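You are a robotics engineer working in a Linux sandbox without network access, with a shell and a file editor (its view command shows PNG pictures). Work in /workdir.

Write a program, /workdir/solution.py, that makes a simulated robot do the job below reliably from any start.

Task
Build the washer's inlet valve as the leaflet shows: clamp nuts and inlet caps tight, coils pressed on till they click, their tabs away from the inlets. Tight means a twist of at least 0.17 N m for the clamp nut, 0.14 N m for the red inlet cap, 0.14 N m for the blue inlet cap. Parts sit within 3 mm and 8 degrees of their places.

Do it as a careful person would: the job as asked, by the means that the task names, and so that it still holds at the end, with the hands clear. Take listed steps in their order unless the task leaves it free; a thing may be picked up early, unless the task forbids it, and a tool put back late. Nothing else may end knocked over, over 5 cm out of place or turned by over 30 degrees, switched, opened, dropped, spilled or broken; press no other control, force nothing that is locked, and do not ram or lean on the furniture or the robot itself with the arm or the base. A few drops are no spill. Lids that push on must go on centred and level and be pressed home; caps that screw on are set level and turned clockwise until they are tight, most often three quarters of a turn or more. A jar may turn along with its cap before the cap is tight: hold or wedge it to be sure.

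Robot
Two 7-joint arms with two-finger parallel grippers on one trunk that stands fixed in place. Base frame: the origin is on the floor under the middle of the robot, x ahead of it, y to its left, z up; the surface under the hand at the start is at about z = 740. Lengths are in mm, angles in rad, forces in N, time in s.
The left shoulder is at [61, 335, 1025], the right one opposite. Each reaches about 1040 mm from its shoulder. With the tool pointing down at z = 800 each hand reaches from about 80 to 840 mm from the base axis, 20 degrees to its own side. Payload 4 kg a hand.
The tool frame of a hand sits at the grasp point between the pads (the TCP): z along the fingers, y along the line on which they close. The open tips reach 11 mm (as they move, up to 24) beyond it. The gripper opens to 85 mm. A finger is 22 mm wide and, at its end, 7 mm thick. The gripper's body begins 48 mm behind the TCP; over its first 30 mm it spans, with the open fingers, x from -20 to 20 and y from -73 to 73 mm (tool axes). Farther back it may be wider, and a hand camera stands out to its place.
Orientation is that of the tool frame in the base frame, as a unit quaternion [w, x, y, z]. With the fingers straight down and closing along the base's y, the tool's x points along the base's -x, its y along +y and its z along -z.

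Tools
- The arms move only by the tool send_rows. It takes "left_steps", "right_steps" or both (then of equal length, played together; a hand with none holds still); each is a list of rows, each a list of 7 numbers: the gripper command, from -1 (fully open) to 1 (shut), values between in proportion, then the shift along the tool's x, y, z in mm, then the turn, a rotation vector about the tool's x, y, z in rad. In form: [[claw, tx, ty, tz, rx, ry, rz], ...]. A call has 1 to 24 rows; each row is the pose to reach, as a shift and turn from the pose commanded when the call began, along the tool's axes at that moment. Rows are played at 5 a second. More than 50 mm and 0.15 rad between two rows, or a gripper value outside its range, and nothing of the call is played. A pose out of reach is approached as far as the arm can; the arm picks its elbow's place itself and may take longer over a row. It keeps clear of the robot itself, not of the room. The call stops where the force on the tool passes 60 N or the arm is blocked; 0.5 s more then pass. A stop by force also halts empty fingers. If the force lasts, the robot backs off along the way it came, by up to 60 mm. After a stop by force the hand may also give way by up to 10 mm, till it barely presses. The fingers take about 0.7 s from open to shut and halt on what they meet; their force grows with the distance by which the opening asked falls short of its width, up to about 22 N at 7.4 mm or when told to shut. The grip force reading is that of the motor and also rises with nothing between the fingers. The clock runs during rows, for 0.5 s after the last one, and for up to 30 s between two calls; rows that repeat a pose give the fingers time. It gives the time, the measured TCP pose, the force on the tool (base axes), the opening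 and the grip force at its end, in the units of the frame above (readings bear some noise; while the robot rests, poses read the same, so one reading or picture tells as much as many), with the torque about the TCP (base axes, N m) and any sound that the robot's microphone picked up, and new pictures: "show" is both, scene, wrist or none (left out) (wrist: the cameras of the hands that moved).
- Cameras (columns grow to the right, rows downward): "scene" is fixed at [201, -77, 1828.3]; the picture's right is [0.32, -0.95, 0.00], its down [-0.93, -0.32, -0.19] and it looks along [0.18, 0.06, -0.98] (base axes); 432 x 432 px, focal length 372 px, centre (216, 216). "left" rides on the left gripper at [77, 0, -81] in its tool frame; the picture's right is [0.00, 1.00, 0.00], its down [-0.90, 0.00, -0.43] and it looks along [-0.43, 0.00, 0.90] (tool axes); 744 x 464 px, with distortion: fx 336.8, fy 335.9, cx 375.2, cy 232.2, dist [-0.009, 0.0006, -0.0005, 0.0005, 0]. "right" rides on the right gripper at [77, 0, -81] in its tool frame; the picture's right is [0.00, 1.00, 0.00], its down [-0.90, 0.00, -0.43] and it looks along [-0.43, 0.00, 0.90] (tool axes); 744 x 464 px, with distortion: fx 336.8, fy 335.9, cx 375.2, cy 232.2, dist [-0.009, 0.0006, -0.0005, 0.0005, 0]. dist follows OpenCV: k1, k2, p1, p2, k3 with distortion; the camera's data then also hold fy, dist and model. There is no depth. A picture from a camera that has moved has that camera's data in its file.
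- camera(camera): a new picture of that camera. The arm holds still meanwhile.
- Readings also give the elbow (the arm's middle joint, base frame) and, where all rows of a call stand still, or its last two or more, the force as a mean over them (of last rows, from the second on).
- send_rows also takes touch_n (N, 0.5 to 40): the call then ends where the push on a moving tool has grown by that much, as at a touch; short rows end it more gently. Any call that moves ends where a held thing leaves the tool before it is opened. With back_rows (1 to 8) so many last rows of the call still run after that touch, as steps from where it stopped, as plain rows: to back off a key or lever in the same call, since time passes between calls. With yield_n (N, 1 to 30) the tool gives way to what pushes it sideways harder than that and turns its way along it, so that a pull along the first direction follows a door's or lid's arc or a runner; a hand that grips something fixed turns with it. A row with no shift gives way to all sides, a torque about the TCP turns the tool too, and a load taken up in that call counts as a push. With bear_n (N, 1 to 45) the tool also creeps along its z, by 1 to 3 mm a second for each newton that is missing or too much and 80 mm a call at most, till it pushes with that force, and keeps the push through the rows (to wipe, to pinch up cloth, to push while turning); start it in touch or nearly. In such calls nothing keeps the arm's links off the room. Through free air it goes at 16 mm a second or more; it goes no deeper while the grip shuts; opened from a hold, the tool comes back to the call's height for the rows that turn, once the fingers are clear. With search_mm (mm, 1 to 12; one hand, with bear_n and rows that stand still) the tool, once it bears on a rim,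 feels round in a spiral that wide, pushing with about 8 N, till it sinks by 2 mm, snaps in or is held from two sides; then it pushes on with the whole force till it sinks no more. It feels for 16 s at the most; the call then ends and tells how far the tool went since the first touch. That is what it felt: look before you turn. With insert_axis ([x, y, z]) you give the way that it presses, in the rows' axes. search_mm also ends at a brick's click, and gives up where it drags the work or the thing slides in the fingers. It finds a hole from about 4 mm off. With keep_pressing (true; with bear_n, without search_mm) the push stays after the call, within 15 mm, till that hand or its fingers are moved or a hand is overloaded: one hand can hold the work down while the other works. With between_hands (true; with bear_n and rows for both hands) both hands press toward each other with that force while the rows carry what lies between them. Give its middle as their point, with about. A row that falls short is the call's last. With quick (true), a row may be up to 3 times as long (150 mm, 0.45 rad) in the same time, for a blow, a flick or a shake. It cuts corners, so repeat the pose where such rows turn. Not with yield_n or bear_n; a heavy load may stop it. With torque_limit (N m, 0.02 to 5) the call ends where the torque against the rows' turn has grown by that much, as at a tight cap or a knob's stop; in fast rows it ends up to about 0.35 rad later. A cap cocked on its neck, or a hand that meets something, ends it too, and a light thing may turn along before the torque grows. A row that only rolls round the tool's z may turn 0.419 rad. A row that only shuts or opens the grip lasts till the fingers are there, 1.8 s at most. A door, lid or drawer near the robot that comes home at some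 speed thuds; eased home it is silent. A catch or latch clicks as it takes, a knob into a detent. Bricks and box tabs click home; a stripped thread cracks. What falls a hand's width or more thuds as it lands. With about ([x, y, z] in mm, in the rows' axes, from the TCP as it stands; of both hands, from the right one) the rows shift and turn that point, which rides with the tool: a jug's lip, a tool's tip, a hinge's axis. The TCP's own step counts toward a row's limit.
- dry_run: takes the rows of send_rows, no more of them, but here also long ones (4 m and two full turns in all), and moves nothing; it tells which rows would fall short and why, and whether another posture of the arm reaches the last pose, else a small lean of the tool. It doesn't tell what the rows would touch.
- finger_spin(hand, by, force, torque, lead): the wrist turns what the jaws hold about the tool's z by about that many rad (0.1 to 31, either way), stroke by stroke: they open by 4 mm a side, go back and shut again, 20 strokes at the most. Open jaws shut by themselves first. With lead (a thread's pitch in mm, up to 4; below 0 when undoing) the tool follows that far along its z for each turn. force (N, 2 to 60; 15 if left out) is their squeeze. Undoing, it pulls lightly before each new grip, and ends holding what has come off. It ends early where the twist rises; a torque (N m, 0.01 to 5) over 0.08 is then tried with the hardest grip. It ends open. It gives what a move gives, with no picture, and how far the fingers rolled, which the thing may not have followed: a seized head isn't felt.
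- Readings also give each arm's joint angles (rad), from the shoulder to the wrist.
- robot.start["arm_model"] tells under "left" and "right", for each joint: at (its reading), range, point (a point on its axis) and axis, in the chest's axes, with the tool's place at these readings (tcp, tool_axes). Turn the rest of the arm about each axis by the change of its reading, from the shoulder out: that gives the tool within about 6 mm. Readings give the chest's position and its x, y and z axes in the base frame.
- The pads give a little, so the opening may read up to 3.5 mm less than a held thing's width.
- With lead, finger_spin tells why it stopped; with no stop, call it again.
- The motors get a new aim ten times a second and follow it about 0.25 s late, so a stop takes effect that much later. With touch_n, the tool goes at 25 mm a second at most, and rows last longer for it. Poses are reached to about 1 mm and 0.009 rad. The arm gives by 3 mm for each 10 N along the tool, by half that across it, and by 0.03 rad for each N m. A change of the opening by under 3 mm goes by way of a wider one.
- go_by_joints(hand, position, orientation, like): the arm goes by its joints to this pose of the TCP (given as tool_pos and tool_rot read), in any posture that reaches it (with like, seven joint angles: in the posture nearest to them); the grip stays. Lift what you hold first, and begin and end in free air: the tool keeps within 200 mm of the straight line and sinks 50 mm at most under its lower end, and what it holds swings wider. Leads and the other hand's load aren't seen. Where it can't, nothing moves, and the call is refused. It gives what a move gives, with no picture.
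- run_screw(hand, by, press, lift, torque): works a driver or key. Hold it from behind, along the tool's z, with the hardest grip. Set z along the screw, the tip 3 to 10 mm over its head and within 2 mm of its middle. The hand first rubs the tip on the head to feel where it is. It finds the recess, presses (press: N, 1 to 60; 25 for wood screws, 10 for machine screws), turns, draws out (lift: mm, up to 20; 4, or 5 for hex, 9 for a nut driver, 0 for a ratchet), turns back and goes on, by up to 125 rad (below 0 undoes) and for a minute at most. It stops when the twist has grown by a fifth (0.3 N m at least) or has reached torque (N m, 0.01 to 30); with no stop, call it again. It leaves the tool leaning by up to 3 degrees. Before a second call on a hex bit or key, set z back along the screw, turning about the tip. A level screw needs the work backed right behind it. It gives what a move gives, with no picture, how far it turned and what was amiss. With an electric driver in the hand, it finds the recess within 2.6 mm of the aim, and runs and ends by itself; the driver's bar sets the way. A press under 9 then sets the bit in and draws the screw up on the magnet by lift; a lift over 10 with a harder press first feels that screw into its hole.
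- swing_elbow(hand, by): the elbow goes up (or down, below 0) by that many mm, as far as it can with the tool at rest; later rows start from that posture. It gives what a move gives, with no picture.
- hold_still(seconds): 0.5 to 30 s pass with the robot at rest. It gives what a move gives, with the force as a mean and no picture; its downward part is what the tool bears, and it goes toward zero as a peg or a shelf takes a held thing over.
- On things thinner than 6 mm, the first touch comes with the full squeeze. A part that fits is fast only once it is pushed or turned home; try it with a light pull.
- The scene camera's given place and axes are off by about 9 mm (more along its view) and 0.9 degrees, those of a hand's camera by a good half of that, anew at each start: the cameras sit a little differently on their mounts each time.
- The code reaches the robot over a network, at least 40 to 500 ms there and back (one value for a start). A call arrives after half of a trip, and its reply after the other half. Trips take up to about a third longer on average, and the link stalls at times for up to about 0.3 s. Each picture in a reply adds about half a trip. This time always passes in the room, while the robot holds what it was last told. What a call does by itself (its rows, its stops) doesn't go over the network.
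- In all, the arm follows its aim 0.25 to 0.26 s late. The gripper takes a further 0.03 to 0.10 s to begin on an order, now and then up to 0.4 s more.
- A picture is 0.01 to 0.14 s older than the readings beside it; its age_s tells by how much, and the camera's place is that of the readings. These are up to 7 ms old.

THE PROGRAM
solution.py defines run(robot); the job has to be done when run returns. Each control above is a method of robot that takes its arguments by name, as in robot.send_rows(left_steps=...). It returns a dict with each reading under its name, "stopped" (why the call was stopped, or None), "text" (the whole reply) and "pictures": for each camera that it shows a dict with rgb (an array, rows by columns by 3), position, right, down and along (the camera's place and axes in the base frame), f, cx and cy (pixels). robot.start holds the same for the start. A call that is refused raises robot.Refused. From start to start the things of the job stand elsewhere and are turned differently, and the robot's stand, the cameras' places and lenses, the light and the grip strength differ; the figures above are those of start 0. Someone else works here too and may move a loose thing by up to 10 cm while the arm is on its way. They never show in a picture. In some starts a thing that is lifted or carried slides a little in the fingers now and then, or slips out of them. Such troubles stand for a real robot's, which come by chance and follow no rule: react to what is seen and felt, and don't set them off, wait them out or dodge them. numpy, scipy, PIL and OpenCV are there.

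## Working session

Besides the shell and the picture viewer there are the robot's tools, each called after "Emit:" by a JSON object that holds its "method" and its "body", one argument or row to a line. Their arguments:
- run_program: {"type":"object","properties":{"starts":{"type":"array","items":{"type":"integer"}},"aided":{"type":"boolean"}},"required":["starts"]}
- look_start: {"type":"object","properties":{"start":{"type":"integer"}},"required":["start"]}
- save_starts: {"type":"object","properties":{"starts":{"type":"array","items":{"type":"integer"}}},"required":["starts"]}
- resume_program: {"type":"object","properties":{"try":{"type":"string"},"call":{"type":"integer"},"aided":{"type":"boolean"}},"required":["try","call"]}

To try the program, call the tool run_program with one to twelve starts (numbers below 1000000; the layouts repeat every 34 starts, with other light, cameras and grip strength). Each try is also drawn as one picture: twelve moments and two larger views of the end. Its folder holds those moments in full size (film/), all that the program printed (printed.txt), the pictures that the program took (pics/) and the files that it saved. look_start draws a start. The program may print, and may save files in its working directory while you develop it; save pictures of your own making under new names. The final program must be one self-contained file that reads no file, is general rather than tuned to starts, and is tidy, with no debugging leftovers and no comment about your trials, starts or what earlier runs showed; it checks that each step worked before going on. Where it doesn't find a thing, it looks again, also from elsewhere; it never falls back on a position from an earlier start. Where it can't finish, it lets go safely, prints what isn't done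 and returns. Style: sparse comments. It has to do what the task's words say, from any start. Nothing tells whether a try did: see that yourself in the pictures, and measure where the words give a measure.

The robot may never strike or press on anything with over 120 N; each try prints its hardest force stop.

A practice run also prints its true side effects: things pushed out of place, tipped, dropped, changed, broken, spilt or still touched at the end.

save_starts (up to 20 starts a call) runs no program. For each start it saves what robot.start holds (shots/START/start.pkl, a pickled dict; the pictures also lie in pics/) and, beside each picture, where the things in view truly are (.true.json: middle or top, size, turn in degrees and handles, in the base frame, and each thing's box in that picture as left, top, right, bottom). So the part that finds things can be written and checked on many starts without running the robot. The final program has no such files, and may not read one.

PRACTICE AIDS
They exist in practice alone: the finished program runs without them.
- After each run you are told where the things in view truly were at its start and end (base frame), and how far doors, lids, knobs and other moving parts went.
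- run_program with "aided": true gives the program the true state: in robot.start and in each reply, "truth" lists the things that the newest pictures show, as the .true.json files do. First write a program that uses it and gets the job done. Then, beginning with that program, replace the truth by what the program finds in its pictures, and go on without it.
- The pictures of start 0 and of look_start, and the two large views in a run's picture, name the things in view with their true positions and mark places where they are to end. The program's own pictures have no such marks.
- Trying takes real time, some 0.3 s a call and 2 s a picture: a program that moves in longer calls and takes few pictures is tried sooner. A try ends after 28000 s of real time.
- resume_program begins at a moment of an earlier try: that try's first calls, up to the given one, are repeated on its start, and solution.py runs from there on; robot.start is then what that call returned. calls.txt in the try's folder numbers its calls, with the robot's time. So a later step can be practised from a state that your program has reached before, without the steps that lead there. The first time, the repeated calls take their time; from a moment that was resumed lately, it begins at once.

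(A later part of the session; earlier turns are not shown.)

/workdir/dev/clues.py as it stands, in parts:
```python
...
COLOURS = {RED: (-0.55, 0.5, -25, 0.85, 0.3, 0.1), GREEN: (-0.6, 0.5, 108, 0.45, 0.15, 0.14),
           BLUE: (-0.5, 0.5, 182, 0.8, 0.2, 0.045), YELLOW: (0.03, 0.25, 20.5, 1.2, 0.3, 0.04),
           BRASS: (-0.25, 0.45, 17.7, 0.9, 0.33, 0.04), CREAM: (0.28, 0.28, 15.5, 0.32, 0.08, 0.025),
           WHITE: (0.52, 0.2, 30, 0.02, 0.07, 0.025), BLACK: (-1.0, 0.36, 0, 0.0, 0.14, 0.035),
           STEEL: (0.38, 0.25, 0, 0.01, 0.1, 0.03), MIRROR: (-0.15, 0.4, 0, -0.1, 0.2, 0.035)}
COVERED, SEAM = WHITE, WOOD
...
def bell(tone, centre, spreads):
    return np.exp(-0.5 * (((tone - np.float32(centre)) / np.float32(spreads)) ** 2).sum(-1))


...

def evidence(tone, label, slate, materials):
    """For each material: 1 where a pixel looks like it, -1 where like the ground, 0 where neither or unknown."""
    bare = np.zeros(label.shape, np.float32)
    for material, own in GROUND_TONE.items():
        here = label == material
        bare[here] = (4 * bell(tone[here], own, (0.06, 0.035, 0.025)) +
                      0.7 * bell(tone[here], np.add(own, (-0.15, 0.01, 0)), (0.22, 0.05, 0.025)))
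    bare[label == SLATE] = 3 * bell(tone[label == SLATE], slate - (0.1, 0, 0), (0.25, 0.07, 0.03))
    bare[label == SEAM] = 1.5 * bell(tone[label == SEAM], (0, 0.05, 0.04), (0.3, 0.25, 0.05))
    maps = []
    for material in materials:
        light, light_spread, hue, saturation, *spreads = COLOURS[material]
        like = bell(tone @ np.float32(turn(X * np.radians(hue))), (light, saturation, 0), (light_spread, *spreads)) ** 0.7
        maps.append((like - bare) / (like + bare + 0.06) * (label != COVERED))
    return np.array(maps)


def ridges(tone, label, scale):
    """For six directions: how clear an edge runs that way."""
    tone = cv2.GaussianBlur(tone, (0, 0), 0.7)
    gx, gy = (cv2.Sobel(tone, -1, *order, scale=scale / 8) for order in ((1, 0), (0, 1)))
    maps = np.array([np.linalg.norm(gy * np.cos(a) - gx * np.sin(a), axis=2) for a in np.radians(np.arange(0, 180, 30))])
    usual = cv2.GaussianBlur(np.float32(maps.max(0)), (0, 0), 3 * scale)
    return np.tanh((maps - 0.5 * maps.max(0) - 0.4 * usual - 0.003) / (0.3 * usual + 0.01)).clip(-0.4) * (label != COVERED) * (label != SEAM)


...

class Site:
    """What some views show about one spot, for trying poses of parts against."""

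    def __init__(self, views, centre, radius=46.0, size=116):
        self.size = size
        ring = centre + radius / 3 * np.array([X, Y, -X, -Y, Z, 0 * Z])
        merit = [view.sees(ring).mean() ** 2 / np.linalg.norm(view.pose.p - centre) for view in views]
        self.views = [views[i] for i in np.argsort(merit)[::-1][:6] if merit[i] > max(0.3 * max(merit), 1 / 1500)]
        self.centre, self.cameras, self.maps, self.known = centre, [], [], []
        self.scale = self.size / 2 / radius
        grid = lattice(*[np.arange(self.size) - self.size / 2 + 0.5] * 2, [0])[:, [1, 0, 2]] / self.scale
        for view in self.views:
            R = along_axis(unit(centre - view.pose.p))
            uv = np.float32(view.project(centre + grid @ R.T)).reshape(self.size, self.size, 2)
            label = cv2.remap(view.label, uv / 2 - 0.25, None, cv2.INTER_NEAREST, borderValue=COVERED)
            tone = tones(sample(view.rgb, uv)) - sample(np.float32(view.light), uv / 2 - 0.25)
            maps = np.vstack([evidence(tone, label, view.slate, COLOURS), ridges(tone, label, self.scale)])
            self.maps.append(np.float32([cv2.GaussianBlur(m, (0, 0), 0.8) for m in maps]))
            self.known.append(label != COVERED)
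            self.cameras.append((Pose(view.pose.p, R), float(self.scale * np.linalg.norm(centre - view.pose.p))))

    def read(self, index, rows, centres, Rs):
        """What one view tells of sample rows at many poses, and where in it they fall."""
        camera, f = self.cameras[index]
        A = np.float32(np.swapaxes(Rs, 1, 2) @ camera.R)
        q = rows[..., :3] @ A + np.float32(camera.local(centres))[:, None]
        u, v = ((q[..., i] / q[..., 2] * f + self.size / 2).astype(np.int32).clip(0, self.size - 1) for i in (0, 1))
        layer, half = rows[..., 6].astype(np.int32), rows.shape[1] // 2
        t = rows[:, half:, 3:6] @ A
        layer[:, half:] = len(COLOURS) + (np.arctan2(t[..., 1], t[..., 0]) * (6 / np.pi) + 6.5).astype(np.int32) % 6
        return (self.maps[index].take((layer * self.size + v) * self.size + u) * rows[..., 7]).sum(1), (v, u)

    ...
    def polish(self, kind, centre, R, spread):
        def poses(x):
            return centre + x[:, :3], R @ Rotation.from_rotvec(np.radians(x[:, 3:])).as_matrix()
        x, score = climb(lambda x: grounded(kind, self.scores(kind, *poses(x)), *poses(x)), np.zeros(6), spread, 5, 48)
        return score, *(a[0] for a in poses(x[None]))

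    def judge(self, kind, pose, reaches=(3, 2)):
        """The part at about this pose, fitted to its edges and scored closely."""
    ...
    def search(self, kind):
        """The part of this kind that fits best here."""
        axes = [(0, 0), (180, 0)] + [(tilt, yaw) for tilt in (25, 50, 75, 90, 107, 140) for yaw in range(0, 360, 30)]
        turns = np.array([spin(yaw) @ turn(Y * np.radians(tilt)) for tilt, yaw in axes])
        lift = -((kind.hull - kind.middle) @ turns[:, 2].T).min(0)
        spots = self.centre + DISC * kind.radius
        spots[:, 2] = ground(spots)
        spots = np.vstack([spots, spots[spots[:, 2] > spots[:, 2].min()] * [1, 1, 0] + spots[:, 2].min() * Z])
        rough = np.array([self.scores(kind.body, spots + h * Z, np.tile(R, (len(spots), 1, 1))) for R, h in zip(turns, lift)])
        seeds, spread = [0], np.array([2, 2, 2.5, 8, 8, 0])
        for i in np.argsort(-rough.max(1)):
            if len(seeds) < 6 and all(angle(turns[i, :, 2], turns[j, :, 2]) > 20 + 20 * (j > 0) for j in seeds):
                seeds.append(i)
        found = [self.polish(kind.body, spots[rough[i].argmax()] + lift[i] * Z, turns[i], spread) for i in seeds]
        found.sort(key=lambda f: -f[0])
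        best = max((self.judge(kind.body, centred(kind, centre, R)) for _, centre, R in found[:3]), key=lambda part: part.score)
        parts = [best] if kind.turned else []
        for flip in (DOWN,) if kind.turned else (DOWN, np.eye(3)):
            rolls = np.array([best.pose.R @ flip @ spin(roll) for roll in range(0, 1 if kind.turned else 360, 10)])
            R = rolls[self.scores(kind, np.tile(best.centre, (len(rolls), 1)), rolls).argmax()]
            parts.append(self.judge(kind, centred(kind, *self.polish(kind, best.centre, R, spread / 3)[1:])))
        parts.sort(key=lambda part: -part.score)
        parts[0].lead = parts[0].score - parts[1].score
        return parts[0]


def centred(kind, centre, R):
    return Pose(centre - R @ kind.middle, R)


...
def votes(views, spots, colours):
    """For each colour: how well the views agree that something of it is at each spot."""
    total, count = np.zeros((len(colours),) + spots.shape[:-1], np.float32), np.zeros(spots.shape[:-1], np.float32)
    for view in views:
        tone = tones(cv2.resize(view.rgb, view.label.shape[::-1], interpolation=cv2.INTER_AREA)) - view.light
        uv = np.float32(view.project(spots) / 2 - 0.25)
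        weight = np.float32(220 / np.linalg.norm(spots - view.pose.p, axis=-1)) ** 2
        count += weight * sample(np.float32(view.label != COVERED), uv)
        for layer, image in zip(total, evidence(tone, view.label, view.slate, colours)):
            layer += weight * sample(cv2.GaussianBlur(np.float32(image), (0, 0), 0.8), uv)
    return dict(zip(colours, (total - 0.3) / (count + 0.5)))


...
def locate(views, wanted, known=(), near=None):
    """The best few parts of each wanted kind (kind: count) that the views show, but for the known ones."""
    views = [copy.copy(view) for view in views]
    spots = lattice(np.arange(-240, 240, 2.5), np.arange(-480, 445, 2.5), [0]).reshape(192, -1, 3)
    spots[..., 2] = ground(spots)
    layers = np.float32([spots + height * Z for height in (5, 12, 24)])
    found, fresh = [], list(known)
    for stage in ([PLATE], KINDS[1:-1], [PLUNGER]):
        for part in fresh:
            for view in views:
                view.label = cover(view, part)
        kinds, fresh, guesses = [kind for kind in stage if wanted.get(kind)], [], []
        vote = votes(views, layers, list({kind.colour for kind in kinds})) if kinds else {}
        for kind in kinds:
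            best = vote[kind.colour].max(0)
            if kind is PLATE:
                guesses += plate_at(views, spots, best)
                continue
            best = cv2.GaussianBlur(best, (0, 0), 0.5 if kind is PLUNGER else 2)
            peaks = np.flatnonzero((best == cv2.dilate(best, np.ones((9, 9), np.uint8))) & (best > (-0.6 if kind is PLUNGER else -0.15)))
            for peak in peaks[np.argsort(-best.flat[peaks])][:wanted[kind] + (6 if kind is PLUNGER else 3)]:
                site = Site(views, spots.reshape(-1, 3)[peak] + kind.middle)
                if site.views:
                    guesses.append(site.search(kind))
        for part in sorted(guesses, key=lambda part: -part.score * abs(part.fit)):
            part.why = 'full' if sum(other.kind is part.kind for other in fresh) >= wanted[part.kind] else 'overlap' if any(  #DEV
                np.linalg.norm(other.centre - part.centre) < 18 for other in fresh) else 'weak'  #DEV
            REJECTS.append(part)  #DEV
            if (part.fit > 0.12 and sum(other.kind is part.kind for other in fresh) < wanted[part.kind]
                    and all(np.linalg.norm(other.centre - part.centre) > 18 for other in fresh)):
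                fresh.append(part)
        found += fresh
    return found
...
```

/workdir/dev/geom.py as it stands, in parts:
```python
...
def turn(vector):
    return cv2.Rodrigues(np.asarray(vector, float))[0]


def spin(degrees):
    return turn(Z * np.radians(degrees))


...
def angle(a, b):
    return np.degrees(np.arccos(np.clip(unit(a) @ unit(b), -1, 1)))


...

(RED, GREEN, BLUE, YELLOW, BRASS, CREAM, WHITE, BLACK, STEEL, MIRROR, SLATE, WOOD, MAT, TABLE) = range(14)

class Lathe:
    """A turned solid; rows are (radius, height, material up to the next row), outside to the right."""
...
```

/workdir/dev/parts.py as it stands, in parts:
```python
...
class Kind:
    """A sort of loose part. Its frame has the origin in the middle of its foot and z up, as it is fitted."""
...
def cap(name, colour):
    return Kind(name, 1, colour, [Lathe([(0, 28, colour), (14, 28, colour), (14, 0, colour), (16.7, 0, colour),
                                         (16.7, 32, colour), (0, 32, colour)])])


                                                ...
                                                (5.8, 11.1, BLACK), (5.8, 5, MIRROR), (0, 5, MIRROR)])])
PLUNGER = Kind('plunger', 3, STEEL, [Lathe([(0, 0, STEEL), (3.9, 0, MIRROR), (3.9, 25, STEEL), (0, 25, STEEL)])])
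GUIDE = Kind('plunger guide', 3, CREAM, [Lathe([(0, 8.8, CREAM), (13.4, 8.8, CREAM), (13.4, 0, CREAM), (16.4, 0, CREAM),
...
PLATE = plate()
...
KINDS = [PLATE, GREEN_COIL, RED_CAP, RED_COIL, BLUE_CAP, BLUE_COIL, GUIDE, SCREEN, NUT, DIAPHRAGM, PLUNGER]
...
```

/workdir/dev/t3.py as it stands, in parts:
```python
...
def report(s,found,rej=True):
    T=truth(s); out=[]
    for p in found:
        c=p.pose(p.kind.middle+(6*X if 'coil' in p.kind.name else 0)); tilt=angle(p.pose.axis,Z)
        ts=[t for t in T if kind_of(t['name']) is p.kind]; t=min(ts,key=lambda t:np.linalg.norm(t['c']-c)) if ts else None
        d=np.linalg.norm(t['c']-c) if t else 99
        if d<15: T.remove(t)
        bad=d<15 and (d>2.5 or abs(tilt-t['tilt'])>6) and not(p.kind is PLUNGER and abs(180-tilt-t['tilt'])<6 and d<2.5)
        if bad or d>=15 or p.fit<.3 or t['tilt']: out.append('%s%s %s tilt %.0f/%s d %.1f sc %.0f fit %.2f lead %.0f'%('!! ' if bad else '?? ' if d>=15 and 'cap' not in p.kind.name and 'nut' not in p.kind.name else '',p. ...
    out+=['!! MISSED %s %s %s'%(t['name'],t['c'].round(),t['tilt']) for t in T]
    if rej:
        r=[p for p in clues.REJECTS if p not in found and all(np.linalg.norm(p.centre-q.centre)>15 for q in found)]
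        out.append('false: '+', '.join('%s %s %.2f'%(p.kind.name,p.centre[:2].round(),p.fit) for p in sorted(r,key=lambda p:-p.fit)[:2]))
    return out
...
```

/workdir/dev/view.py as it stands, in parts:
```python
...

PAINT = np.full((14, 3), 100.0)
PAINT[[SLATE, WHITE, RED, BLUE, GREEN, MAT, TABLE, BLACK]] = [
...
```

View /workdir/tmp/a.png

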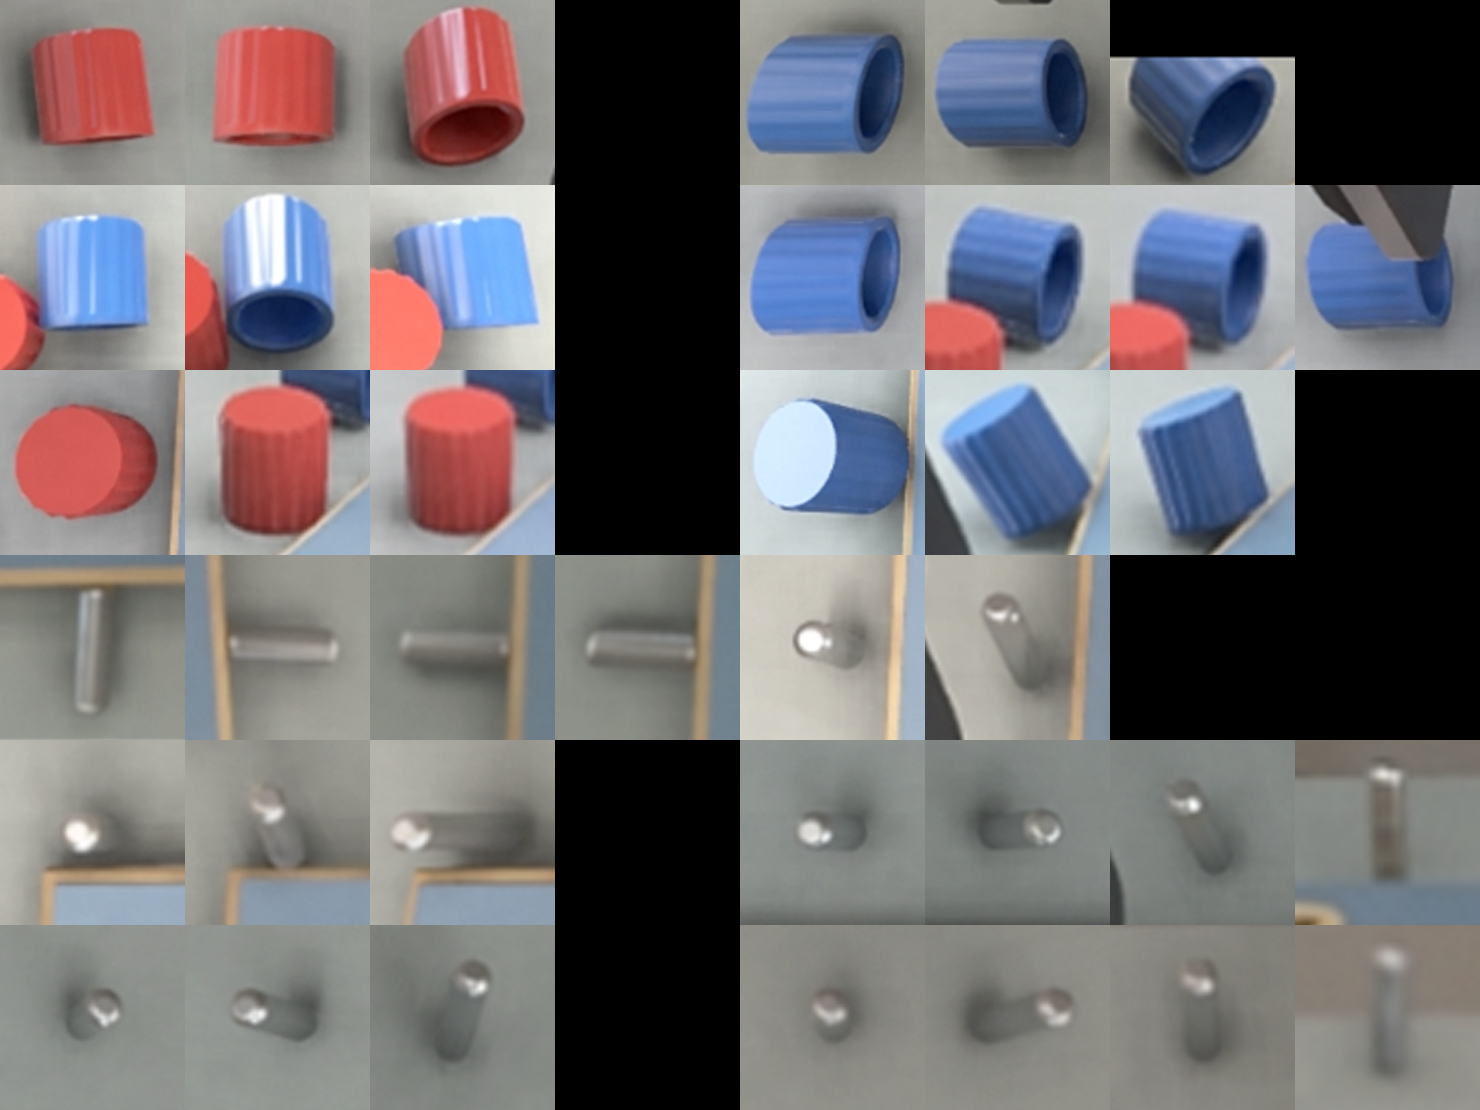

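```bash
cd /workdir/dev; python3 - <<'E'
s=open('geom.py').read()
s=s.replace("MIRROR, SLATE, WOOD, MAT, TABLE) = range(14)","MIRROR, GLINT, LID,\n SLATE, WOOD, MAT, TABLE) = range(16)")
open('geom.py','w').write(s)
s=open('view.py').read(); s=s.replace("np.full((14, 3)","np.full((16, 3)"); open('view.py','w').write(s)
s=open('parts.py').read()
s=s.replace("(16.7, 32, colour), (0, 32","(16.7, 32, LID), (0, 32")
s=s.replace("PLUNGER = Kind('plunger', 3, STEEL, [Lathe([(0, 0, STEEL), (3.9, 0, MIRROR), (3.9, 25, STEEL), (0, 25, STEEL)])])",
"PLUNGER = Kind('plunger', 3, GLINT, [Lathe([(0, 0.4, GLINT), (3.9, 0.4, MIRROR), (3.9, 24.4, GLINT), (0, 24.4, GLINT)])])")
open('parts.py','w').write(s)
s=open('clues.py').read()
s=s.replace("def evidence(tone, label, slate, materials):","def evidence(tone, label, slate, materials, scale):")
a=s.index("    maps = []\n    for material in materials"); b=s.index("def ridges")
s=s[:a]+'''
    def shown(material):
        lightness = np.ascontiguousarray(tone[..., 0])
        if material == LID:
            slope = np.hypot(*np.gradient(cv2.GaussianBlur(lightness, (0, 0), scale))) * scale
            colour = np.maximum(shown(RED), shown(BLUE))
            return colour + 0.5 * colour.clip(0) * np.tanh((0.012 - slope) / 0.005)
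        if material == GLINT:
            plain = np.float32((label != COVERED) & (label != SEAM)) + 1e-4
            around = cv2.GaussianBlur(lightness * plain, (0, 0), 3 * scale) / cv2.GaussianBlur(plain, (0, 0), 3 * scale)
            glint = cv2.GaussianBlur((lightness - around).clip(0) * plain, (0, 0), scale)
            return np.tanh((glint * bell(tone[..., 1:], (-0.05, 0.01), (0.3, 0.08)) - 0.025) / 0.04) * plain
        light, light_spread, hue, saturation, *spreads = COLOURS[material]
        like = bell(tone @ np.float32(turn(X * np.radians(hue))), (light, saturation, 0), (light_spread, *spreads)) ** 0.7
        return (like - bare) / (like + bare + 0.06) * (label != COVERED)
    return np.array([shown(material) for material in materials])


'''+s[b:]
s=s.replace("view.slate, COLOURS)","view.slate, range(SLATE), self.scale)").replace("view.slate, colours)","view.slate, colours, 0.7)").replace("len(COLOURS) + (np","SLATE + (np")
a=s.index("        seeds, spread = [0]"); b=s.index("        parts = [best] if")
s=s[:a]+'''        spread = np.array([2, 2, 2.5, 8, 8, 0])
        found = [self.polish(kind.body, spots[rough[i].argmax()] + lift[i] * Z, turns[i], spread)
                 for i in {0, *distinct(turns, rough.max(1), 3)}]
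        centre = max(found, key=lambda f: f[0])[1]
        rough = self.scores(kind.body, np.tile(centre, (len(ALL_TURNS), 1)), ALL_TURNS)
        found += [self.polish(kind.body, centre, ALL_TURNS[i], spread * 0.7) for i in distinct(ALL_TURNS, rough, 4)]
        scores, centres, turns = map(np.array, zip(*found))
        best = max((self.judge(kind.body, centred(kind, centres[i], turns[i])) for i in distinct(turns, scores, 3, 12)),
                   key=lambda part: part.score)
'''+s[b:]
s=s.replace('''def centred(''','''def distinct(turns, scores, count, apart=35):
    chosen = []
    for i in np.argsort(-scores):
        if len(chosen) < count and all(angle(turns[i, :, 2], turns[j, :, 2]) > apart for j in chosen):
            chosen.append(i)
    return chosen


def centred(''')
s=s.replace("\n\n\nclass Site:","\nALL_TURNS = np.array([spin(137.508 * i) @ turn(Y * np.arccos(z)) for i, z in enumerate(np.linspace(1, -1, 400))])\n\n\nclass Site:")
s=s.replace("for stage in ([PLATE], KINDS[1:-1], [PLUNGER]):","for stage in ([PLATE], KINDS[1:7], KINDS[7:10], [PLUNGER]):")
s=s.replace("key=lambda part: -part.score * abs(part.fit))","key=lambda part: -part.score)").replace("(-0.6 if kind is PLUNGER else -0.15)","(-0.3 if kind is PLUNGER else -0.15)")
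open('clues.py','w').write(s)
s=open('t3.py').read()
s=s.replace("sorted(r,key=lambda p:-p.fit)[:2]","sorted(r,key=lambda p:-p.score)[:2]").replace("'%s %s %.2f'%(p.kind.name,p.centre[:2].round(),p.fit)","'%s %s %.0f %.2f'%(p.kind.name,p.centre[:2].round(),p.score,p.fit)")
s=s.replace("if bad or d>=15 or p.fit<.3 or t['tilt']:","if bad or (d>=15 and (p.fit<.5 or p.lead<100)) or p.fit<.3 or (p.lead<30 and p.kind not in(PLATE,PLUNGER)):")
open('t3.py','w').write(s)
E
python3 t3.py 19 33 1 2 4 6 8 > /tmp/o1 2>&1 & python3 t3.py 28 7 11 16 17 21 25 > /tmp/o2 2>&1; wait; cat /tmp/o1 /tmp/o2
```

```text
== 19 19 42s
?? retainer plate [-45.  13.   7.] tilt 175/- d 60.8 sc 3008 fit 0.34 lead 0
blue inlet cap [-164. -370.   10.] tilt 25/- d 99.0 sc 929 fit 0.54 lead 43
!! green coil [-206. -136.    2.] tilt 100/36 d 7.4 sc 551 fit 0.39 lead 90
red coil [  97. -240.   14.] tilt 0/0 d 1.4 sc 493 fit 0.33 lead 28
?? plunger guide [-105.  -41.   25.] tilt 23/- d 99.0 sc 427 fit 0.26 lead 202
?? plunger guide [-107.   91.   13.] tilt 101/- d 99.0 sc 351 fit 0.20 lead 236
?? blue coil [ 85. -17.  10.] tilt 61/- d 99.0 sc 335 fit 0.20 lead 13
?? plunger guide [-108.   61.   13.] tilt 110/- d 99.0 sc 332 fit 0.19 lead 242
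clamp nut [-194. -200.   10.] tilt 3/- d 99.0 sc 463 fit 0.48 lead 119
?? diaphragm [ -7. -91.  15.] tilt 145/- d 99.0 sc 255 fit 0.29 lead 173
?? filter screen [-46. 175.   2.] tilt 160/- d 99.0 sc 247 fit 0.25 lead 83
?? diaphragm [-10. -61.   9.] tilt 167/- d 99.0 sc 243 fit 0.35 lead 179
?? diaphragm [ -9. -16.  20.] tilt 164/- d 99.0 sc 236 fit 0.33 lead 134
?? plunger [-100.  -76.   11.] tilt 95/- d 99.0 sc 181 fit 0.38 lead 3
?? plunger [-79.  37.   9.] tilt 93/- d 99.0 sc 147 fit 0.32 lead 3
?? plunger [-82. -45.  11.] tilt 101/- d 99.0 sc 141 fit 0.31 lead 9
!! MISSED rubber diaphragm [112. 131.   0.] 49
!! MISSED steel plunger [-38. 279.  12.] 0
!! MISSED plunger guide [123. 206.  10.] 0
!! MISSED rubber diaphragm [-206.  312.    0.] 40
!! MISSED steel plunger [142.  44.   0.] 0
!! MISSED plunger guide [-95. 409.   0.] 107
!! MISSED rubber diaphragm [-17. 362.   0.] 90
!! MISSED steel plunger [-50. 222.  12.] 0
!! MISSED plunger guide [ 33. 410.  10.] 0
!! MISSED retainer plate [-104.   28.    6.] 0
!! MISSED filter screen [-220.   60.   -1.] 77
!! MISSED blue solenoid coil [ -56. -310.   13.] 0
false: blue inlet cap [ -97. -101.] 571 0.33, red inlet cap [  84. -241.] 406 0.22
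== 33 19 40s
?? retainer plate [-45.  16.   7.] tilt 176/- d 99.0 sc 2894 fit 0.31 lead 0
!! green coil [ 135. -192.    1.] tilt 81/90 d 1.3 sc 512 fit 0.29 lead 159
plunger guide [-204.  379.   10.] tilt 2/0 d 0.5 sc 331 fit 0.25 lead 214
?? blue coil [-100. -326.   13.] tilt 58/- d 87.1 sc 321 fit 0.18 lead 65
plunger guide [-35. 372.  10.] tilt 0/0 d 0.4 sc 273 fit 0.19 lead 245
!! plunger guide [-219.  181.   12.] tilt 17/0 d 4.4 sc 252 fit 0.24 lead 142
?? diaphragm [ 54. -97.   8.] tilt 177/- d 99.0 sc 261 fit 0.32 lead 206
?? diaphragm [ -6. -63.  23.] tilt 163/- d 99.0 sc 245 fit 0.31 lead 206
?? diaphragm [ -8. -17.  20.] tilt 174/- d 99.0 sc 234 fit 0.33 lead 167
?? plunger [-138. -104.   10.] tilt 98/- d 99.0 sc 188 fit 0.39 lead 4
?? plunger [-138.  104.   10.] tilt 80/- d 77.2 sc 186 fit 0.39 lead 1
?? plunger [-129.   44.   10.] tilt 77/- d 40.4 sc 139 fit 0.29 lead 1
!! MISSED rubber diaphragm [-222.  111.   -6.] 0
!! MISSED steel plunger [-68. 195.  12.] 0
!! MISSED rubber diaphragm [ -7. 271.   6.] 0
!! MISSED steel plunger [85. 67. 12.] 0
!! MISSED rubber diaphragm [-211.    3.   -6.] 0
!! MISSED steel plunger [-89.  44.  12.] 0
!! MISSED retainer plate [-146.    0.    6.] 0
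!! MISSED blue solenoid coil [ -27. -372.    1.] 0
false: blue inlet cap [   8. -315.] 693 0.36, blue inlet cap [ -46. -287.] 659 0.34
== 1 19 31s
?? retainer plate [-49.  -0.  -2.] tilt 27/- d 99.0 sc 2916 fit 0.33 lead 0
red inlet cap [  28. -270.   16.] tilt 2/- d 99.0 sc 1319 fit 0.82 lead 83
plunger guide [121. 224.  10.] tilt 2/0 d 0.3 sc 296 fit 0.21 lead 323
?? red coil [50. 21. 26.] tilt 80/- d 99.0 sc 291 fit 0.25 lead 3
clamp nut [ 124. -242.   -2.] tilt 3/- d 99.0 sc 294 fit 0.34 lead 50
?? diaphragm [ -5. -16.  24.] tilt 158/- d 99.0 sc 280 fit 0.37 lead 204
?? diaphragm [-8. 63. 20.] tilt 176/- d 99.0 sc 245 fit 0.34 lead 176
?? diaphragm [-10. -61.   8.] tilt 174/- d 99.0 sc 232 fit 0.32 lead 175
?? plunger [-180.   90.   13.] tilt 100/- d 99.0 sc 140 fit 0.29 lead 8
?? plunger [-170.  158.   -2.] tilt 87/- d 99.0 sc 138 fit 0.28 lead 2
?? plunger [-170.  179.   -2.] tilt 92/- d 99.0 sc 135 fit 0.28 lead 2
!! MISSED rubber diaphragm [112. 139.   0.] 53
!! MISSED steel plunger [114.  80.   0.] 0
!! MISSED rubber diaphragm [ 13. 159.   6.] 0
!! MISSED steel plunger [117. -18.  -8.] 90
!! MISSED rubber diaphragm [-163.  283.    6.] 0
!! MISSED steel plunger [ 28. 406.   0.] 0
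!! MISSED retainer plate [-194.  126.    0.] 18
!! MISSED red solenoid coil [ -23. -377.    1.] 0
false: blue inlet cap [-113.  -46.] 615 0.31, blue inlet cap [  10. -157.] 562 0.29
== 2 19 24s
?? retainer plate [-48. -10.  -1.] tilt 26/- d 98.4 sc 3356 fit 0.37 lead 0
red inlet cap [ -25. -393.    6.] tilt 91/- d 99.0 sc 1087 fit 0.54 lead 87
red coil [ 144. -269.    3.] tilt 0/0 d 1.9 sc 333 fit 0.22 lead 39
?? green coil [50. 29. 28.] tilt 83/- d 99.0 sc 317 fit 0.27 lead 24
!! plunger guide [-207.  160.   11.] tilt 11/24 d 11.6 sc 261 fit 0.18 lead 85
?? diaphragm [ 54. 110.   6.] tilt 175/- d 99.0 sc 265 fit 0.36 lead 155
?? diaphragm [ -4. -19.  24.] tilt 151/- d 99.0 sc 238 fit 0.35 lead 165
?? diaphragm [-0. 20. 23.] tilt 161/- d 99.0 sc 227 fit 0.34 lead 167
?? plunger [-122.   95.    9.] tilt 101/- d 51.6 sc 170 fit 0.35 lead 1
?? plunger [-122.   29.    9.] tilt 104/- d 73.4 sc 166 fit 0.35 lead 2
?? plunger [-122.  -76.    9.] tilt 82/- d 99.0 sc 162 fit 0.35 lead 1
!! MISSED rubber diaphragm [-35. 389.  -6.] 0
!! MISSED steel plunger [-195.   27.   12.] 0
!! MISSED rubber diaphragm [-136.  197.    6.] 0
!! MISSED steel plunger [ 12. 195.  12.] 0
!! MISSED rubber diaphragm [ 82. 264.   6.] 0
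!! MISSED steel plunger [-163.  126.   12.] 0
!! MISSED retainer plate [-146.    0.    6.] 0
!! MISSED green solenoid coil [  57. -376.    1.] 0
false: blue inlet cap [ -18. -212.] 581 0.29, blue inlet cap [-98. -38.] 566 0.28
== 4 18 23s
?? retainer plate [-45.  10.   7.] tilt 176/- d 99.0 sc 3763 fit 0.43 lead 0
blue inlet cap [  81. -246.   16.] tilt 3/- d 99.0 sc 1423 fit 0.79 lead 82
red inlet cap [ -26. -383.    5.] tilt 3/- d 99.0 sc 1132 fit 0.59 lead 57
!! green coil [128. -51.   1.] tilt 81/90 d 1.2 sc 512 fit 0.29 lead 197
plunger guide [126.  40.  12.] tilt 17/22 d 2.4 sc 212 fit 0.12 lead 408
clamp nut [  28. -392.   -1.] tilt 3/- d 46.7 sc 370 fit 0.37 lead 69
?? diaphragm [ 54. 108.   9.] tilt 170/- d 99.0 sc 246 fit 0.32 lead 156
?? diaphragm [ -5. -17.  24.] tilt 160/- d 99.0 sc 215 fit 0.29 lead 136
?? diaphragm [52. 31. 21.] tilt 165/- d 99.0 sc 207 fit 0.30 lead 145
?? plunger [-160.   -9.    0.] tilt 90/- d 99.0 sc 181 fit 0.38 lead 1
?? plunger [-159.  -60.    0.] tilt 90/- d 99.0 sc 143 fit 0.30 lead 0
?? plunger [-133.  296.    7.] tilt 78/- d 86.6 sc 111 fit 0.23 lead 0
!! MISSED rubber diaphragm [-66. 266.   6.] 0
!! MISSED steel plunger [-81. 400.   0.] 0
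!! MISSED rubber diaphragm [-138.  312.    6.] 0
!! MISSED steel plunger [-208.  254.    0.] 0
!! MISSED plunger guide [  5. 372.  10.] 0
!! MISSED rubber diaphragm [128. 274.  -6.] 0
!! MISSED steel plunger [ 14. 277.  12.] 0
!! MISSED retainer plate [-175. -104.    6.] 0
false: blue inlet cap [-104.   31.] 551 0.28, blue inlet cap [ -22. -160.] 511 0.26
== 6 19 24s
?? retainer plate [-48.  15.  -1.] tilt 26/- d 99.0 sc 3489 fit 0.36 lead 0
plunger guide [125. 257.  15.] tilt 24/25 d 0.5 sc 342 fit 0.27 lead 325
?? green coil [ 51. -25.  23.] tilt 80/- d 99.0 sc 283 fit 0.25 lead 4
?? red coil [47. 94. 21.] tilt 112/- d 99.0 sc 259 fit 0.15 lead 4
plunger guide [-91. 394.  10.] tilt 1/0 d 0.2 sc 258 fit 0.19 lead 214
clamp nut [121.  38.  -2.] tilt 3/- d 99.0 sc 409 fit 0.40 lead 56
?? diaphragm [ -7. -62.  20.] tilt 173/- d 99.0 sc 262 fit 0.35 lead 207
?? diaphragm [ -4. -18.  25.] tilt 140/- d 99.0 sc 262 fit 0.38 lead 206
?? diaphragm [-5. 19. 24.] tilt 154/- d 99.0 sc 261 fit 0.37 lead 208
?? plunger [-173.   19.    8.] tilt 79/- d 99.0 sc 142 fit 0.30 lead 2
?? plunger [-158.   -9.    8.] tilt 97/- d 99.0 sc 138 fit 0.29 lead 1
?? plunger [-130.  -59.   10.] tilt 99/- d 99.0 sc 133 fit 0.28 lead 2
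!! MISSED rubber diaphragm [139. 171.  -6.] 0
!! MISSED steel plunger [-85. 337.  12.] 0
!! MISSED rubber diaphragm [-37. 331.   6.] 0
!! MISSED steel plunger [-24. 290.  12.] 0
!! MISSED rubber diaphragm [-176.  205.    6.] 0
!! MISSED steel plunger [-87.  76.  12.] 0
!! MISSED retainer plate [-160.  -54.    6.] 0
!! MISSED red solenoid coil [ -94. -371.    1.] 0
!! MISSED green solenoid coil [  41. -368.    1.] 0
false: blue inlet cap [  59. -224.] 640 0.32, blue inlet cap [-98.  21.] 595 0.29
== 8 19 23s
?? retainer plate [-49.  11.  -1.] tilt 28/- d 97.9 sc 2881 fit 0.31 lead 0
blue inlet cap [-106. -382.   10.] tilt 52/- d 99.0 sc 721 fit 0.35 lead 444
?? red coil [ -14. -104.   14.] tilt 53/- d 99.0 sc 286 fit 0.18 lead 1
?? plunger guide [-69. 178.  19.] tilt 69/- d 99.0 sc 265 fit 0.17 lead 237
?? plunger guide [-136.   24.   26.] tilt 28/- d 99.0 sc 265 fit 0.16 lead 156
?? diaphragm [54. 29. 26.] tilt 147/- d 99.0 sc 317 fit 0.41 lead 213
?? diaphragm [54. 96.  8.] tilt 173/- d 99.0 sc 307 fit 0.38 lead 206
?? diaphragm [ -5. -17.  24.] tilt 148/- d 99.0 sc 305 fit 0.39 lead 220
?? plunger [-122.  -29.    9.] tilt 102/- d 99.0 sc 169 fit 0.35 lead 3
?? plunger [-138.  104.   11.] tilt 100/- d 99.0 sc 165 fit 0.34 lead 4
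?? plunger [-136.   -4.    4.] tilt 93/- d 99.0 sc 141 fit 0.35 lead 2
!! MISSED rubber diaphragm [-199.  405.   -6.] 0
!! MISSED steel plunger [ -8. 168.  12.] 0
!! MISSED rubber diaphragm [-82. 267.   6.] 0
!! MISSED steel plunger [ 23. 317.  12.] 0
!! MISSED plunger guide [124. 296.  10.] 0
!! MISSED rubber diaphragm [110. 380.  -6.] 0
!! MISSED steel plunger [-185.  358.    0.] 0
!! MISSED plunger guide [-103.  371.   15.] 25
!! MISSED retainer plate [-146.    0.    6.] 0
!! MISSED red solenoid coil [-212. -227.    1.] 0
false: blue inlet cap [  -1. -227.] 618 0.31, blue inlet cap [82. 88.] 520 0.27
== 28 18 39s
?? retainer plate [-49.  10.  -2.] tilt 30/- d 78.9 sc 3881 fit 0.42 lead 0
red inlet cap [  89. -398.    4.] tilt 3/- d 99.0 sc 1191 fit 0.63 lead 61
?? blue coil [ 79. -28.  13.] tilt 89/- d 99.0 sc 337 fit 0.20 lead 6
!! plunger guide [-204.  131.   13.] tilt 29/28 d 12.2 sc 217 fit 0.15 lead 202
clamp nut [-149. -374.   -2.] tilt 1/- d 65.9 sc 371 fit 0.41 lead 71
?? diaphragm [ 53. 108.  11.] tilt 145/- d 99.0 sc 270 fit 0.33 lead 160
filter screen [  14. -383.    1.] tilt 3/0 d 1.5 sc 259 fit 0.30 lead 226
?? diaphragm [ -5. -18.  24.] tilt 148/- d 99.0 sc 244 fit 0.33 lead 173
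?? diaphragm [53. 31. 21.] tilt 171/- d 99.0 sc 244 fit 0.33 lead 154
?? plunger [-113.  -73.   11.] tilt 82/- d 99.0 sc 173 fit 0.36 lead 1
?? plunger [-138.  -65.   10.] tilt 93/- d 99.0 sc 171 fit 0.36 lead 1
?? plunger [-107.  -15.   11.] tilt 81/- d 99.0 sc 134 fit 0.29 lead 3
!! MISSED rubber diaphragm [-128.  265.    6.] 0
!! MISSED steel plunger [150. 205.   0.] 0
!! MISSED rubber diaphragm [-129.  381.   -6.] 0
!! MISSED steel plunger [ 35. 369.   0.] 0
!! MISSED plunger guide [160. 147.   0.] 107
!! MISSED rubber diaphragm [-169.  222.    6.] 0
!! MISSED steel plunger [ 91. 299.  12.] 0
!! MISSED retainer plate [-125.   31.    6.] 0
!! MISSED blue solenoid coil [ 127. -208.    1.] 0
false: red inlet cap [-146. -200.] 397 0.20, blue inlet cap [  93. -193.] 362 0.18
== 7 18 36s
?? retainer plate [-46. -12.   8.] tilt 178/- d 99.0 sc 3280 fit 0.38 lead 0
blue inlet cap [-166. -346.   16.] tilt 4/- d 99.0 sc 1284 fit 0.70 lead 94
?? green coil [ 45. -78.  13.] tilt 42/- d 99.0 sc 308 fit 0.17 lead 1
?? red coil [50. 74. 12.] tilt 49/- d 99.0 sc 300 fit 0.20 lead 6
clamp nut [130.  24.  -3.] tilt 3/- d 99.0 sc 401 fit 0.38 lead 80
?? diaphragm [ -5. -18.  25.] tilt 146/- d 99.0 sc 245 fit 0.34 lead 187
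?? diaphragm [ -3. -82.   7.] tilt 168/- d 99.0 sc 222 fit 0.26 lead 164
?? diaphragm [ 52. -28.  21.] tilt 168/- d 63.1 sc 218 fit 0.28 lead 117
clamp nut [  -9. -107.   12.] tilt 8/- d 99.0 sc 129 fit 0.13 lead 49
?? plunger [-189.  192.    0.] tilt 85/- d 99.0 sc 154 fit 0.32 lead 2
?? plunger [-183.  117.   10.] tilt 116/- d 99.0 sc 135 fit 0.30 lead 0
?? plunger [ 69. -53.  14.] tilt 94/- d 99.0 sc 131 fit 0.32 lead 0
!! MISSED rubber diaphragm [-107.  408.   -6.] 0
!! MISSED steel plunger [136. 328.   0.] 0
!! MISSED plunger guide [159. 137.   0.] 107
!! MISSED rubber diaphragm [-188.  378.   -6.] 0
!! MISSED steel plunger [113.  71.   0.] 0
!! MISSED rubber diaphragm [112. -31.   0.] 48
!! MISSED steel plunger [  4. 320.  12.] 0
!! MISSED retainer plate [-193.   69.    0.] 18
!! MISSED red solenoid coil [ 141. -223.    1.] 0
!! MISSED green solenoid coil [ -64. -374.    1.] 0
!! MISSED clamp nut [-220. -360.   -2.] 0
false: blue inlet cap [-124.  -49.] 595 0.31, blue inlet cap [-95. -42.] 584 0.29
== 11 18 31s
red inlet cap [  55. -231.   16.] tilt 3/- d 99.0 sc 1647 fit 0.86 lead 80
plunger guide [125.  30.   9.] tilt 1/0 d 0.8 sc 293 fit 0.18 lead 339
?? green coil [-4. -5. 31.] tilt 146/- d 99.0 sc 290 fit 0.19 lead 3
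?? diaphragm [53. 66. 12.] tilt 159/- d 99.0 sc 221 fit 0.27 lead 147
?? diaphragm [ -4. -61.   8.] tilt 175/- d 99.0 sc 215 fit 0.28 lead 179
?? diaphragm [-13. -87.  23.] tilt 153/- d 99.0 sc 214 fit 0.25 lead 176
?? plunger [-138. -104.   10.] tilt 79/- d 48.7 sc 179 fit 0.37 lead 1
?? plunger [-138.  104.   10.] tilt 95/- d 99.0 sc 169 fit 0.35 lead 0
?? plunger [-135.   10.    4.] tilt 88/- d 99.0 sc 132 fit 0.28 lead 0
!! MISSED rubber diaphragm [-84. 401.  -6.] 0
!! MISSED steel plunger [ 62. 267.  12.] 0
!! MISSED rubber diaphragm [-76. 204.   6.] 0
!! MISSED steel plunger [-135.  315.   12.] 0
!! MISSED rubber diaphragm [-13. 160.   6.] 0
!! MISSED steel plunger [ -94. -125.   12.] 0
!! MISSED retainer plate [-146.    0.    6.] 0
!! MISSED green solenoid coil [-121. -392.    1.] 0
false: retainer plate [-112.  147.] 741 0.08, blue inlet cap [-106.  317.] 654 0.33
== 16 19 28s
?? retainer plate [-53.  -4.  -1.] tilt 150/- d 93.6 sc 2420 fit 0.25 lead 0
blue inlet cap [ 124. -249.    6.] tilt 162/- d 99.0 sc 753 fit 0.36 lead 35
?? plunger guide [-151.  -34.   14.] tilt 115/- d 99.0 sc 420 fit 0.23 lead 253
green coil [  97. -382.    5.] tilt 87/90 d 1.4 sc 372 fit 0.21 lead 142
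!! blue coil [142.  26.   3.] tilt 63/90 d 2.7 sc 361 fit 0.24 lead 75
?? red coil [-7. 80. 34.] tilt 49/- d 99.0 sc 295 fit 0.17 lead 0
?? diaphragm [ -5. -17.  22.] tilt 160/- d 99.0 sc 314 fit 0.42 lead 209
?? diaphragm [-4. 19. 24.] tilt 145/- d 99.0 sc 296 fit 0.41 lead 204
?? diaphragm [54. 97.  8.] tilt 177/- d 99.0 sc 295 fit 0.39 lead 194
?? plunger [-154. -104.   10.] tilt 79/- d 99.0 sc 186 fit 0.39 lead 12
?? plunger [-154.  104.   10.] tilt 96/- d 91.1 sc 170 fit 0.37 lead 0
?? plunger [-121.   -7.    9.] tilt 98/- d 99.0 sc 151 fit 0.34 lead 3
!! MISSED rubber diaphragm [-217.   38.   -6.] 0
!! MISSED steel plunger [-192.  187.   12.] 0
!! MISSED plunger guide [-122.  375.   10.] 0
!! MISSED rubber diaphragm [-113.  174.    6.] 0
!! MISSED steel plunger [-30. 374.   0.] 0
!! MISSED rubber diaphragm [-219. -115.   -6.] 0
!! MISSED steel plunger [146. 310.   0.] 0
!! MISSED retainer plate [-146.    0.    6.] 0
!! MISSED red solenoid coil [-165. -373.    1.] 0
false: blue inlet cap [-93. -37.] 538 0.28, red inlet cap [ -9. -98.] 513 0.27
== 17 19 24s
?? retainer plate [-50.  20.  -1.] tilt 31/- d 90.6 sc 2744 fit 0.28 lead 0
blue inlet cap [ 103. -293.   16.] tilt 4/- d 99.0 sc 1232 fit 0.73 lead 61
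!! red coil [-213. -257.   -3.] tilt 50/25 d 9.9 sc 399 fit 0.33 lead 45
!! green coil [-192. -362.   12.] tilt 75/35 d 6.1 sc 340 fit 0.27 lead 7
plunger guide [ 43. 370.  10.] tilt 1/0 d 0.3 sc 316 fit 0.22 lead 224
?? diaphragm [ -5. -17.  25.] tilt 149/- d 99.0 sc 273 fit 0.35 lead 206
?? diaphragm [ 54. 109.   8.] tilt 178/- d 99.0 sc 270 fit 0.34 lead 170
?? diaphragm [-8. 62. 22.] tilt 165/- d 99.0 sc 254 fit 0.35 lead 194
?? plunger [-100.  -91.   11.] tilt 85/- d 99.0 sc 190 fit 0.39 lead 0
?? plunger [-162.  108.    9.] tilt 87/- d 99.0 sc 164 fit 0.38 lead 9
?? plunger [-94. -58.  11.] tilt 85/- d 99.0 sc 137 fit 0.29 lead 2
!! MISSED rubber diaphragm [-78. 211.   6.] 0
!! MISSED steel plunger [-21. 383.   0.] 0
!! MISSED rubber diaphragm [-215.  202.   -6.] 0
!! MISSED steel plunger [-79. 401.   0.] 0
!! MISSED rubber diaphragm [-164.  360.    0.] 40
!! MISSED steel plunger [116. 223.   0.] 0
!! MISSED retainer plate [-139.    6.    6.] 0
false: blue inlet cap [-15. 284.] 550 0.29, blue inlet cap [-81. 291.] 477 0.28
== 21 19 22s
?? retainer plate [-45.  -9.   8.] tilt 175/- d 99.0 sc 3217 fit 0.39 lead 0
red inlet cap [ 130. -232.    5.] tilt 2/- d 99.0 sc 1055 fit 0.62 lead 12
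blue inlet cap [ 146. -310.    6.] tilt 91/- d 99.0 sc 926 fit 0.50 lead 118
?? plunger guide [-69. 192.  23.] tilt 68/- d 99.0 sc 308 fit 0.20 lead 225
?? red coil [45. 75. 17.] tilt 128/- d 99.0 sc 298 fit 0.21 lead 8
clamp nut [126. -52.  -2.] tilt 3/- d 99.0 sc 398 fit 0.38 lead 60
!! diaphragm [108.  84.  -2.] tilt 99/40 d 6.2 sc 342 fit 0.39 lead 77
clamp nut [-189. -361.   -3.] tilt 65/- d 45.4 sc 295 fit 0.32 lead 67
?? diaphragm [ -5. -17.  24.] tilt 151/- d 99.0 sc 230 fit 0.30 lead 162
?? filter screen [-45. 173.   8.] tilt 157/- d 99.0 sc 197 fit 0.21 lead 112
?? diaphragm [ 3. 91.  9.] tilt 174/- d 99.0 sc 192 fit 0.25 lead 149
?? plunger [-120.   39.   11.] tilt 95/- d 99.0 sc 185 fit 0.38 lead 1
?? plunger [-115.   -1.    9.] tilt 115/- d 99.0 sc 154 fit 0.32 lead 2
?? plunger [-117.  -33.   11.] tilt 80/- d 99.0 sc 136 fit 0.29 lead 0
!! MISSED rubber diaphragm [ 76. 394.  -6.] 0
!! MISSED steel plunger [-193.  366.    0.] 0
!! MISSED steel plunger [-76. 364.   0.] 0
!! MISSED rubber diaphragm [127.  31.  -6.] 0
!! MISSED steel plunger [-117.  380.    0.] 0
!! MISSED plunger guide [133. 191.  10.] 0
!! MISSED retainer plate [-136.  -64.    6.] 0
!! MISSED filter screen [-188. -362.    0.] 0
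!! MISSED red solenoid coil [  35. -395.    1.] 0
!! MISSED clamp nut [-193. -318.   10.] 0
false: blue inlet cap [   1. -154.] 542 0.28, blue inlet cap [-87. -31.] 449 0.24
== 25 19 24s
?? retainer plate [-48.   7.  -1.] tilt 26/- d 99.0 sc 3187 fit 0.34 lead 0
red inlet cap [ -38. -269.   16.] tilt 2/- d 99.0 sc 1448 fit 0.84 lead 60
red coil [  89. -248.   14.] tilt 0/0 d 1.2 sc 807 fit 0.47 lead 29
plunger guide [124. 288.  10.] tilt 1/0 d 0.4 sc 294 fit 0.19 lead 269
?? blue coil [ 85. -34.  14.] tilt 69/- d 99.0 sc 283 fit 0.18 lead 4
?? green coil [ 51. -25.  26.] tilt 80/- d 99.0 sc 282 fit 0.25 lead 13
plunger guide [121. 363.  10.] tilt 3/0 d 0.4 sc 261 fit 0.20 lead 212
?? diaphragm [52. 29. 22.] tilt 159/- d 86.4 sc 271 fit 0.37 lead 194
?? diaphragm [ -5. -17.  24.] tilt 154/- d 99.0 sc 262 fit 0.37 lead 166
?? diaphragm [-5. 19. 24.] tilt 149/- d 99.0 sc 255 fit 0.36 lead 195
?? plunger [-167.   91.   10.] tilt 79/- d 99.0 sc 158 fit 0.34 lead 11
?? plunger [-159.   22.   11.] tilt 75/- d 99.0 sc 129 fit 0.27 lead 1
!! MISSED rubber diaphragm [-49. 276.   6.] 0
!! MISSED steel plunger [-216.  293.    0.] 0
!! MISSED rubber diaphragm [ -2. 249.   6.] 0
!! MISSED rubber diaphragm [114. -27.   0.] 40
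!! MISSED steel plunger [130. -81.   0.] 0
!! MISSED retainer plate [-179.  -13.    6.] 0
!! MISSED green solenoid coil [  34. -395.    1.] 0
!! MISSED blue solenoid coil [ 129. -321.    1.] 0
false: blue inlet cap [-96. -51.] 596 0.30, blue inlet cap [-115.  -47.] 591 0.30
```

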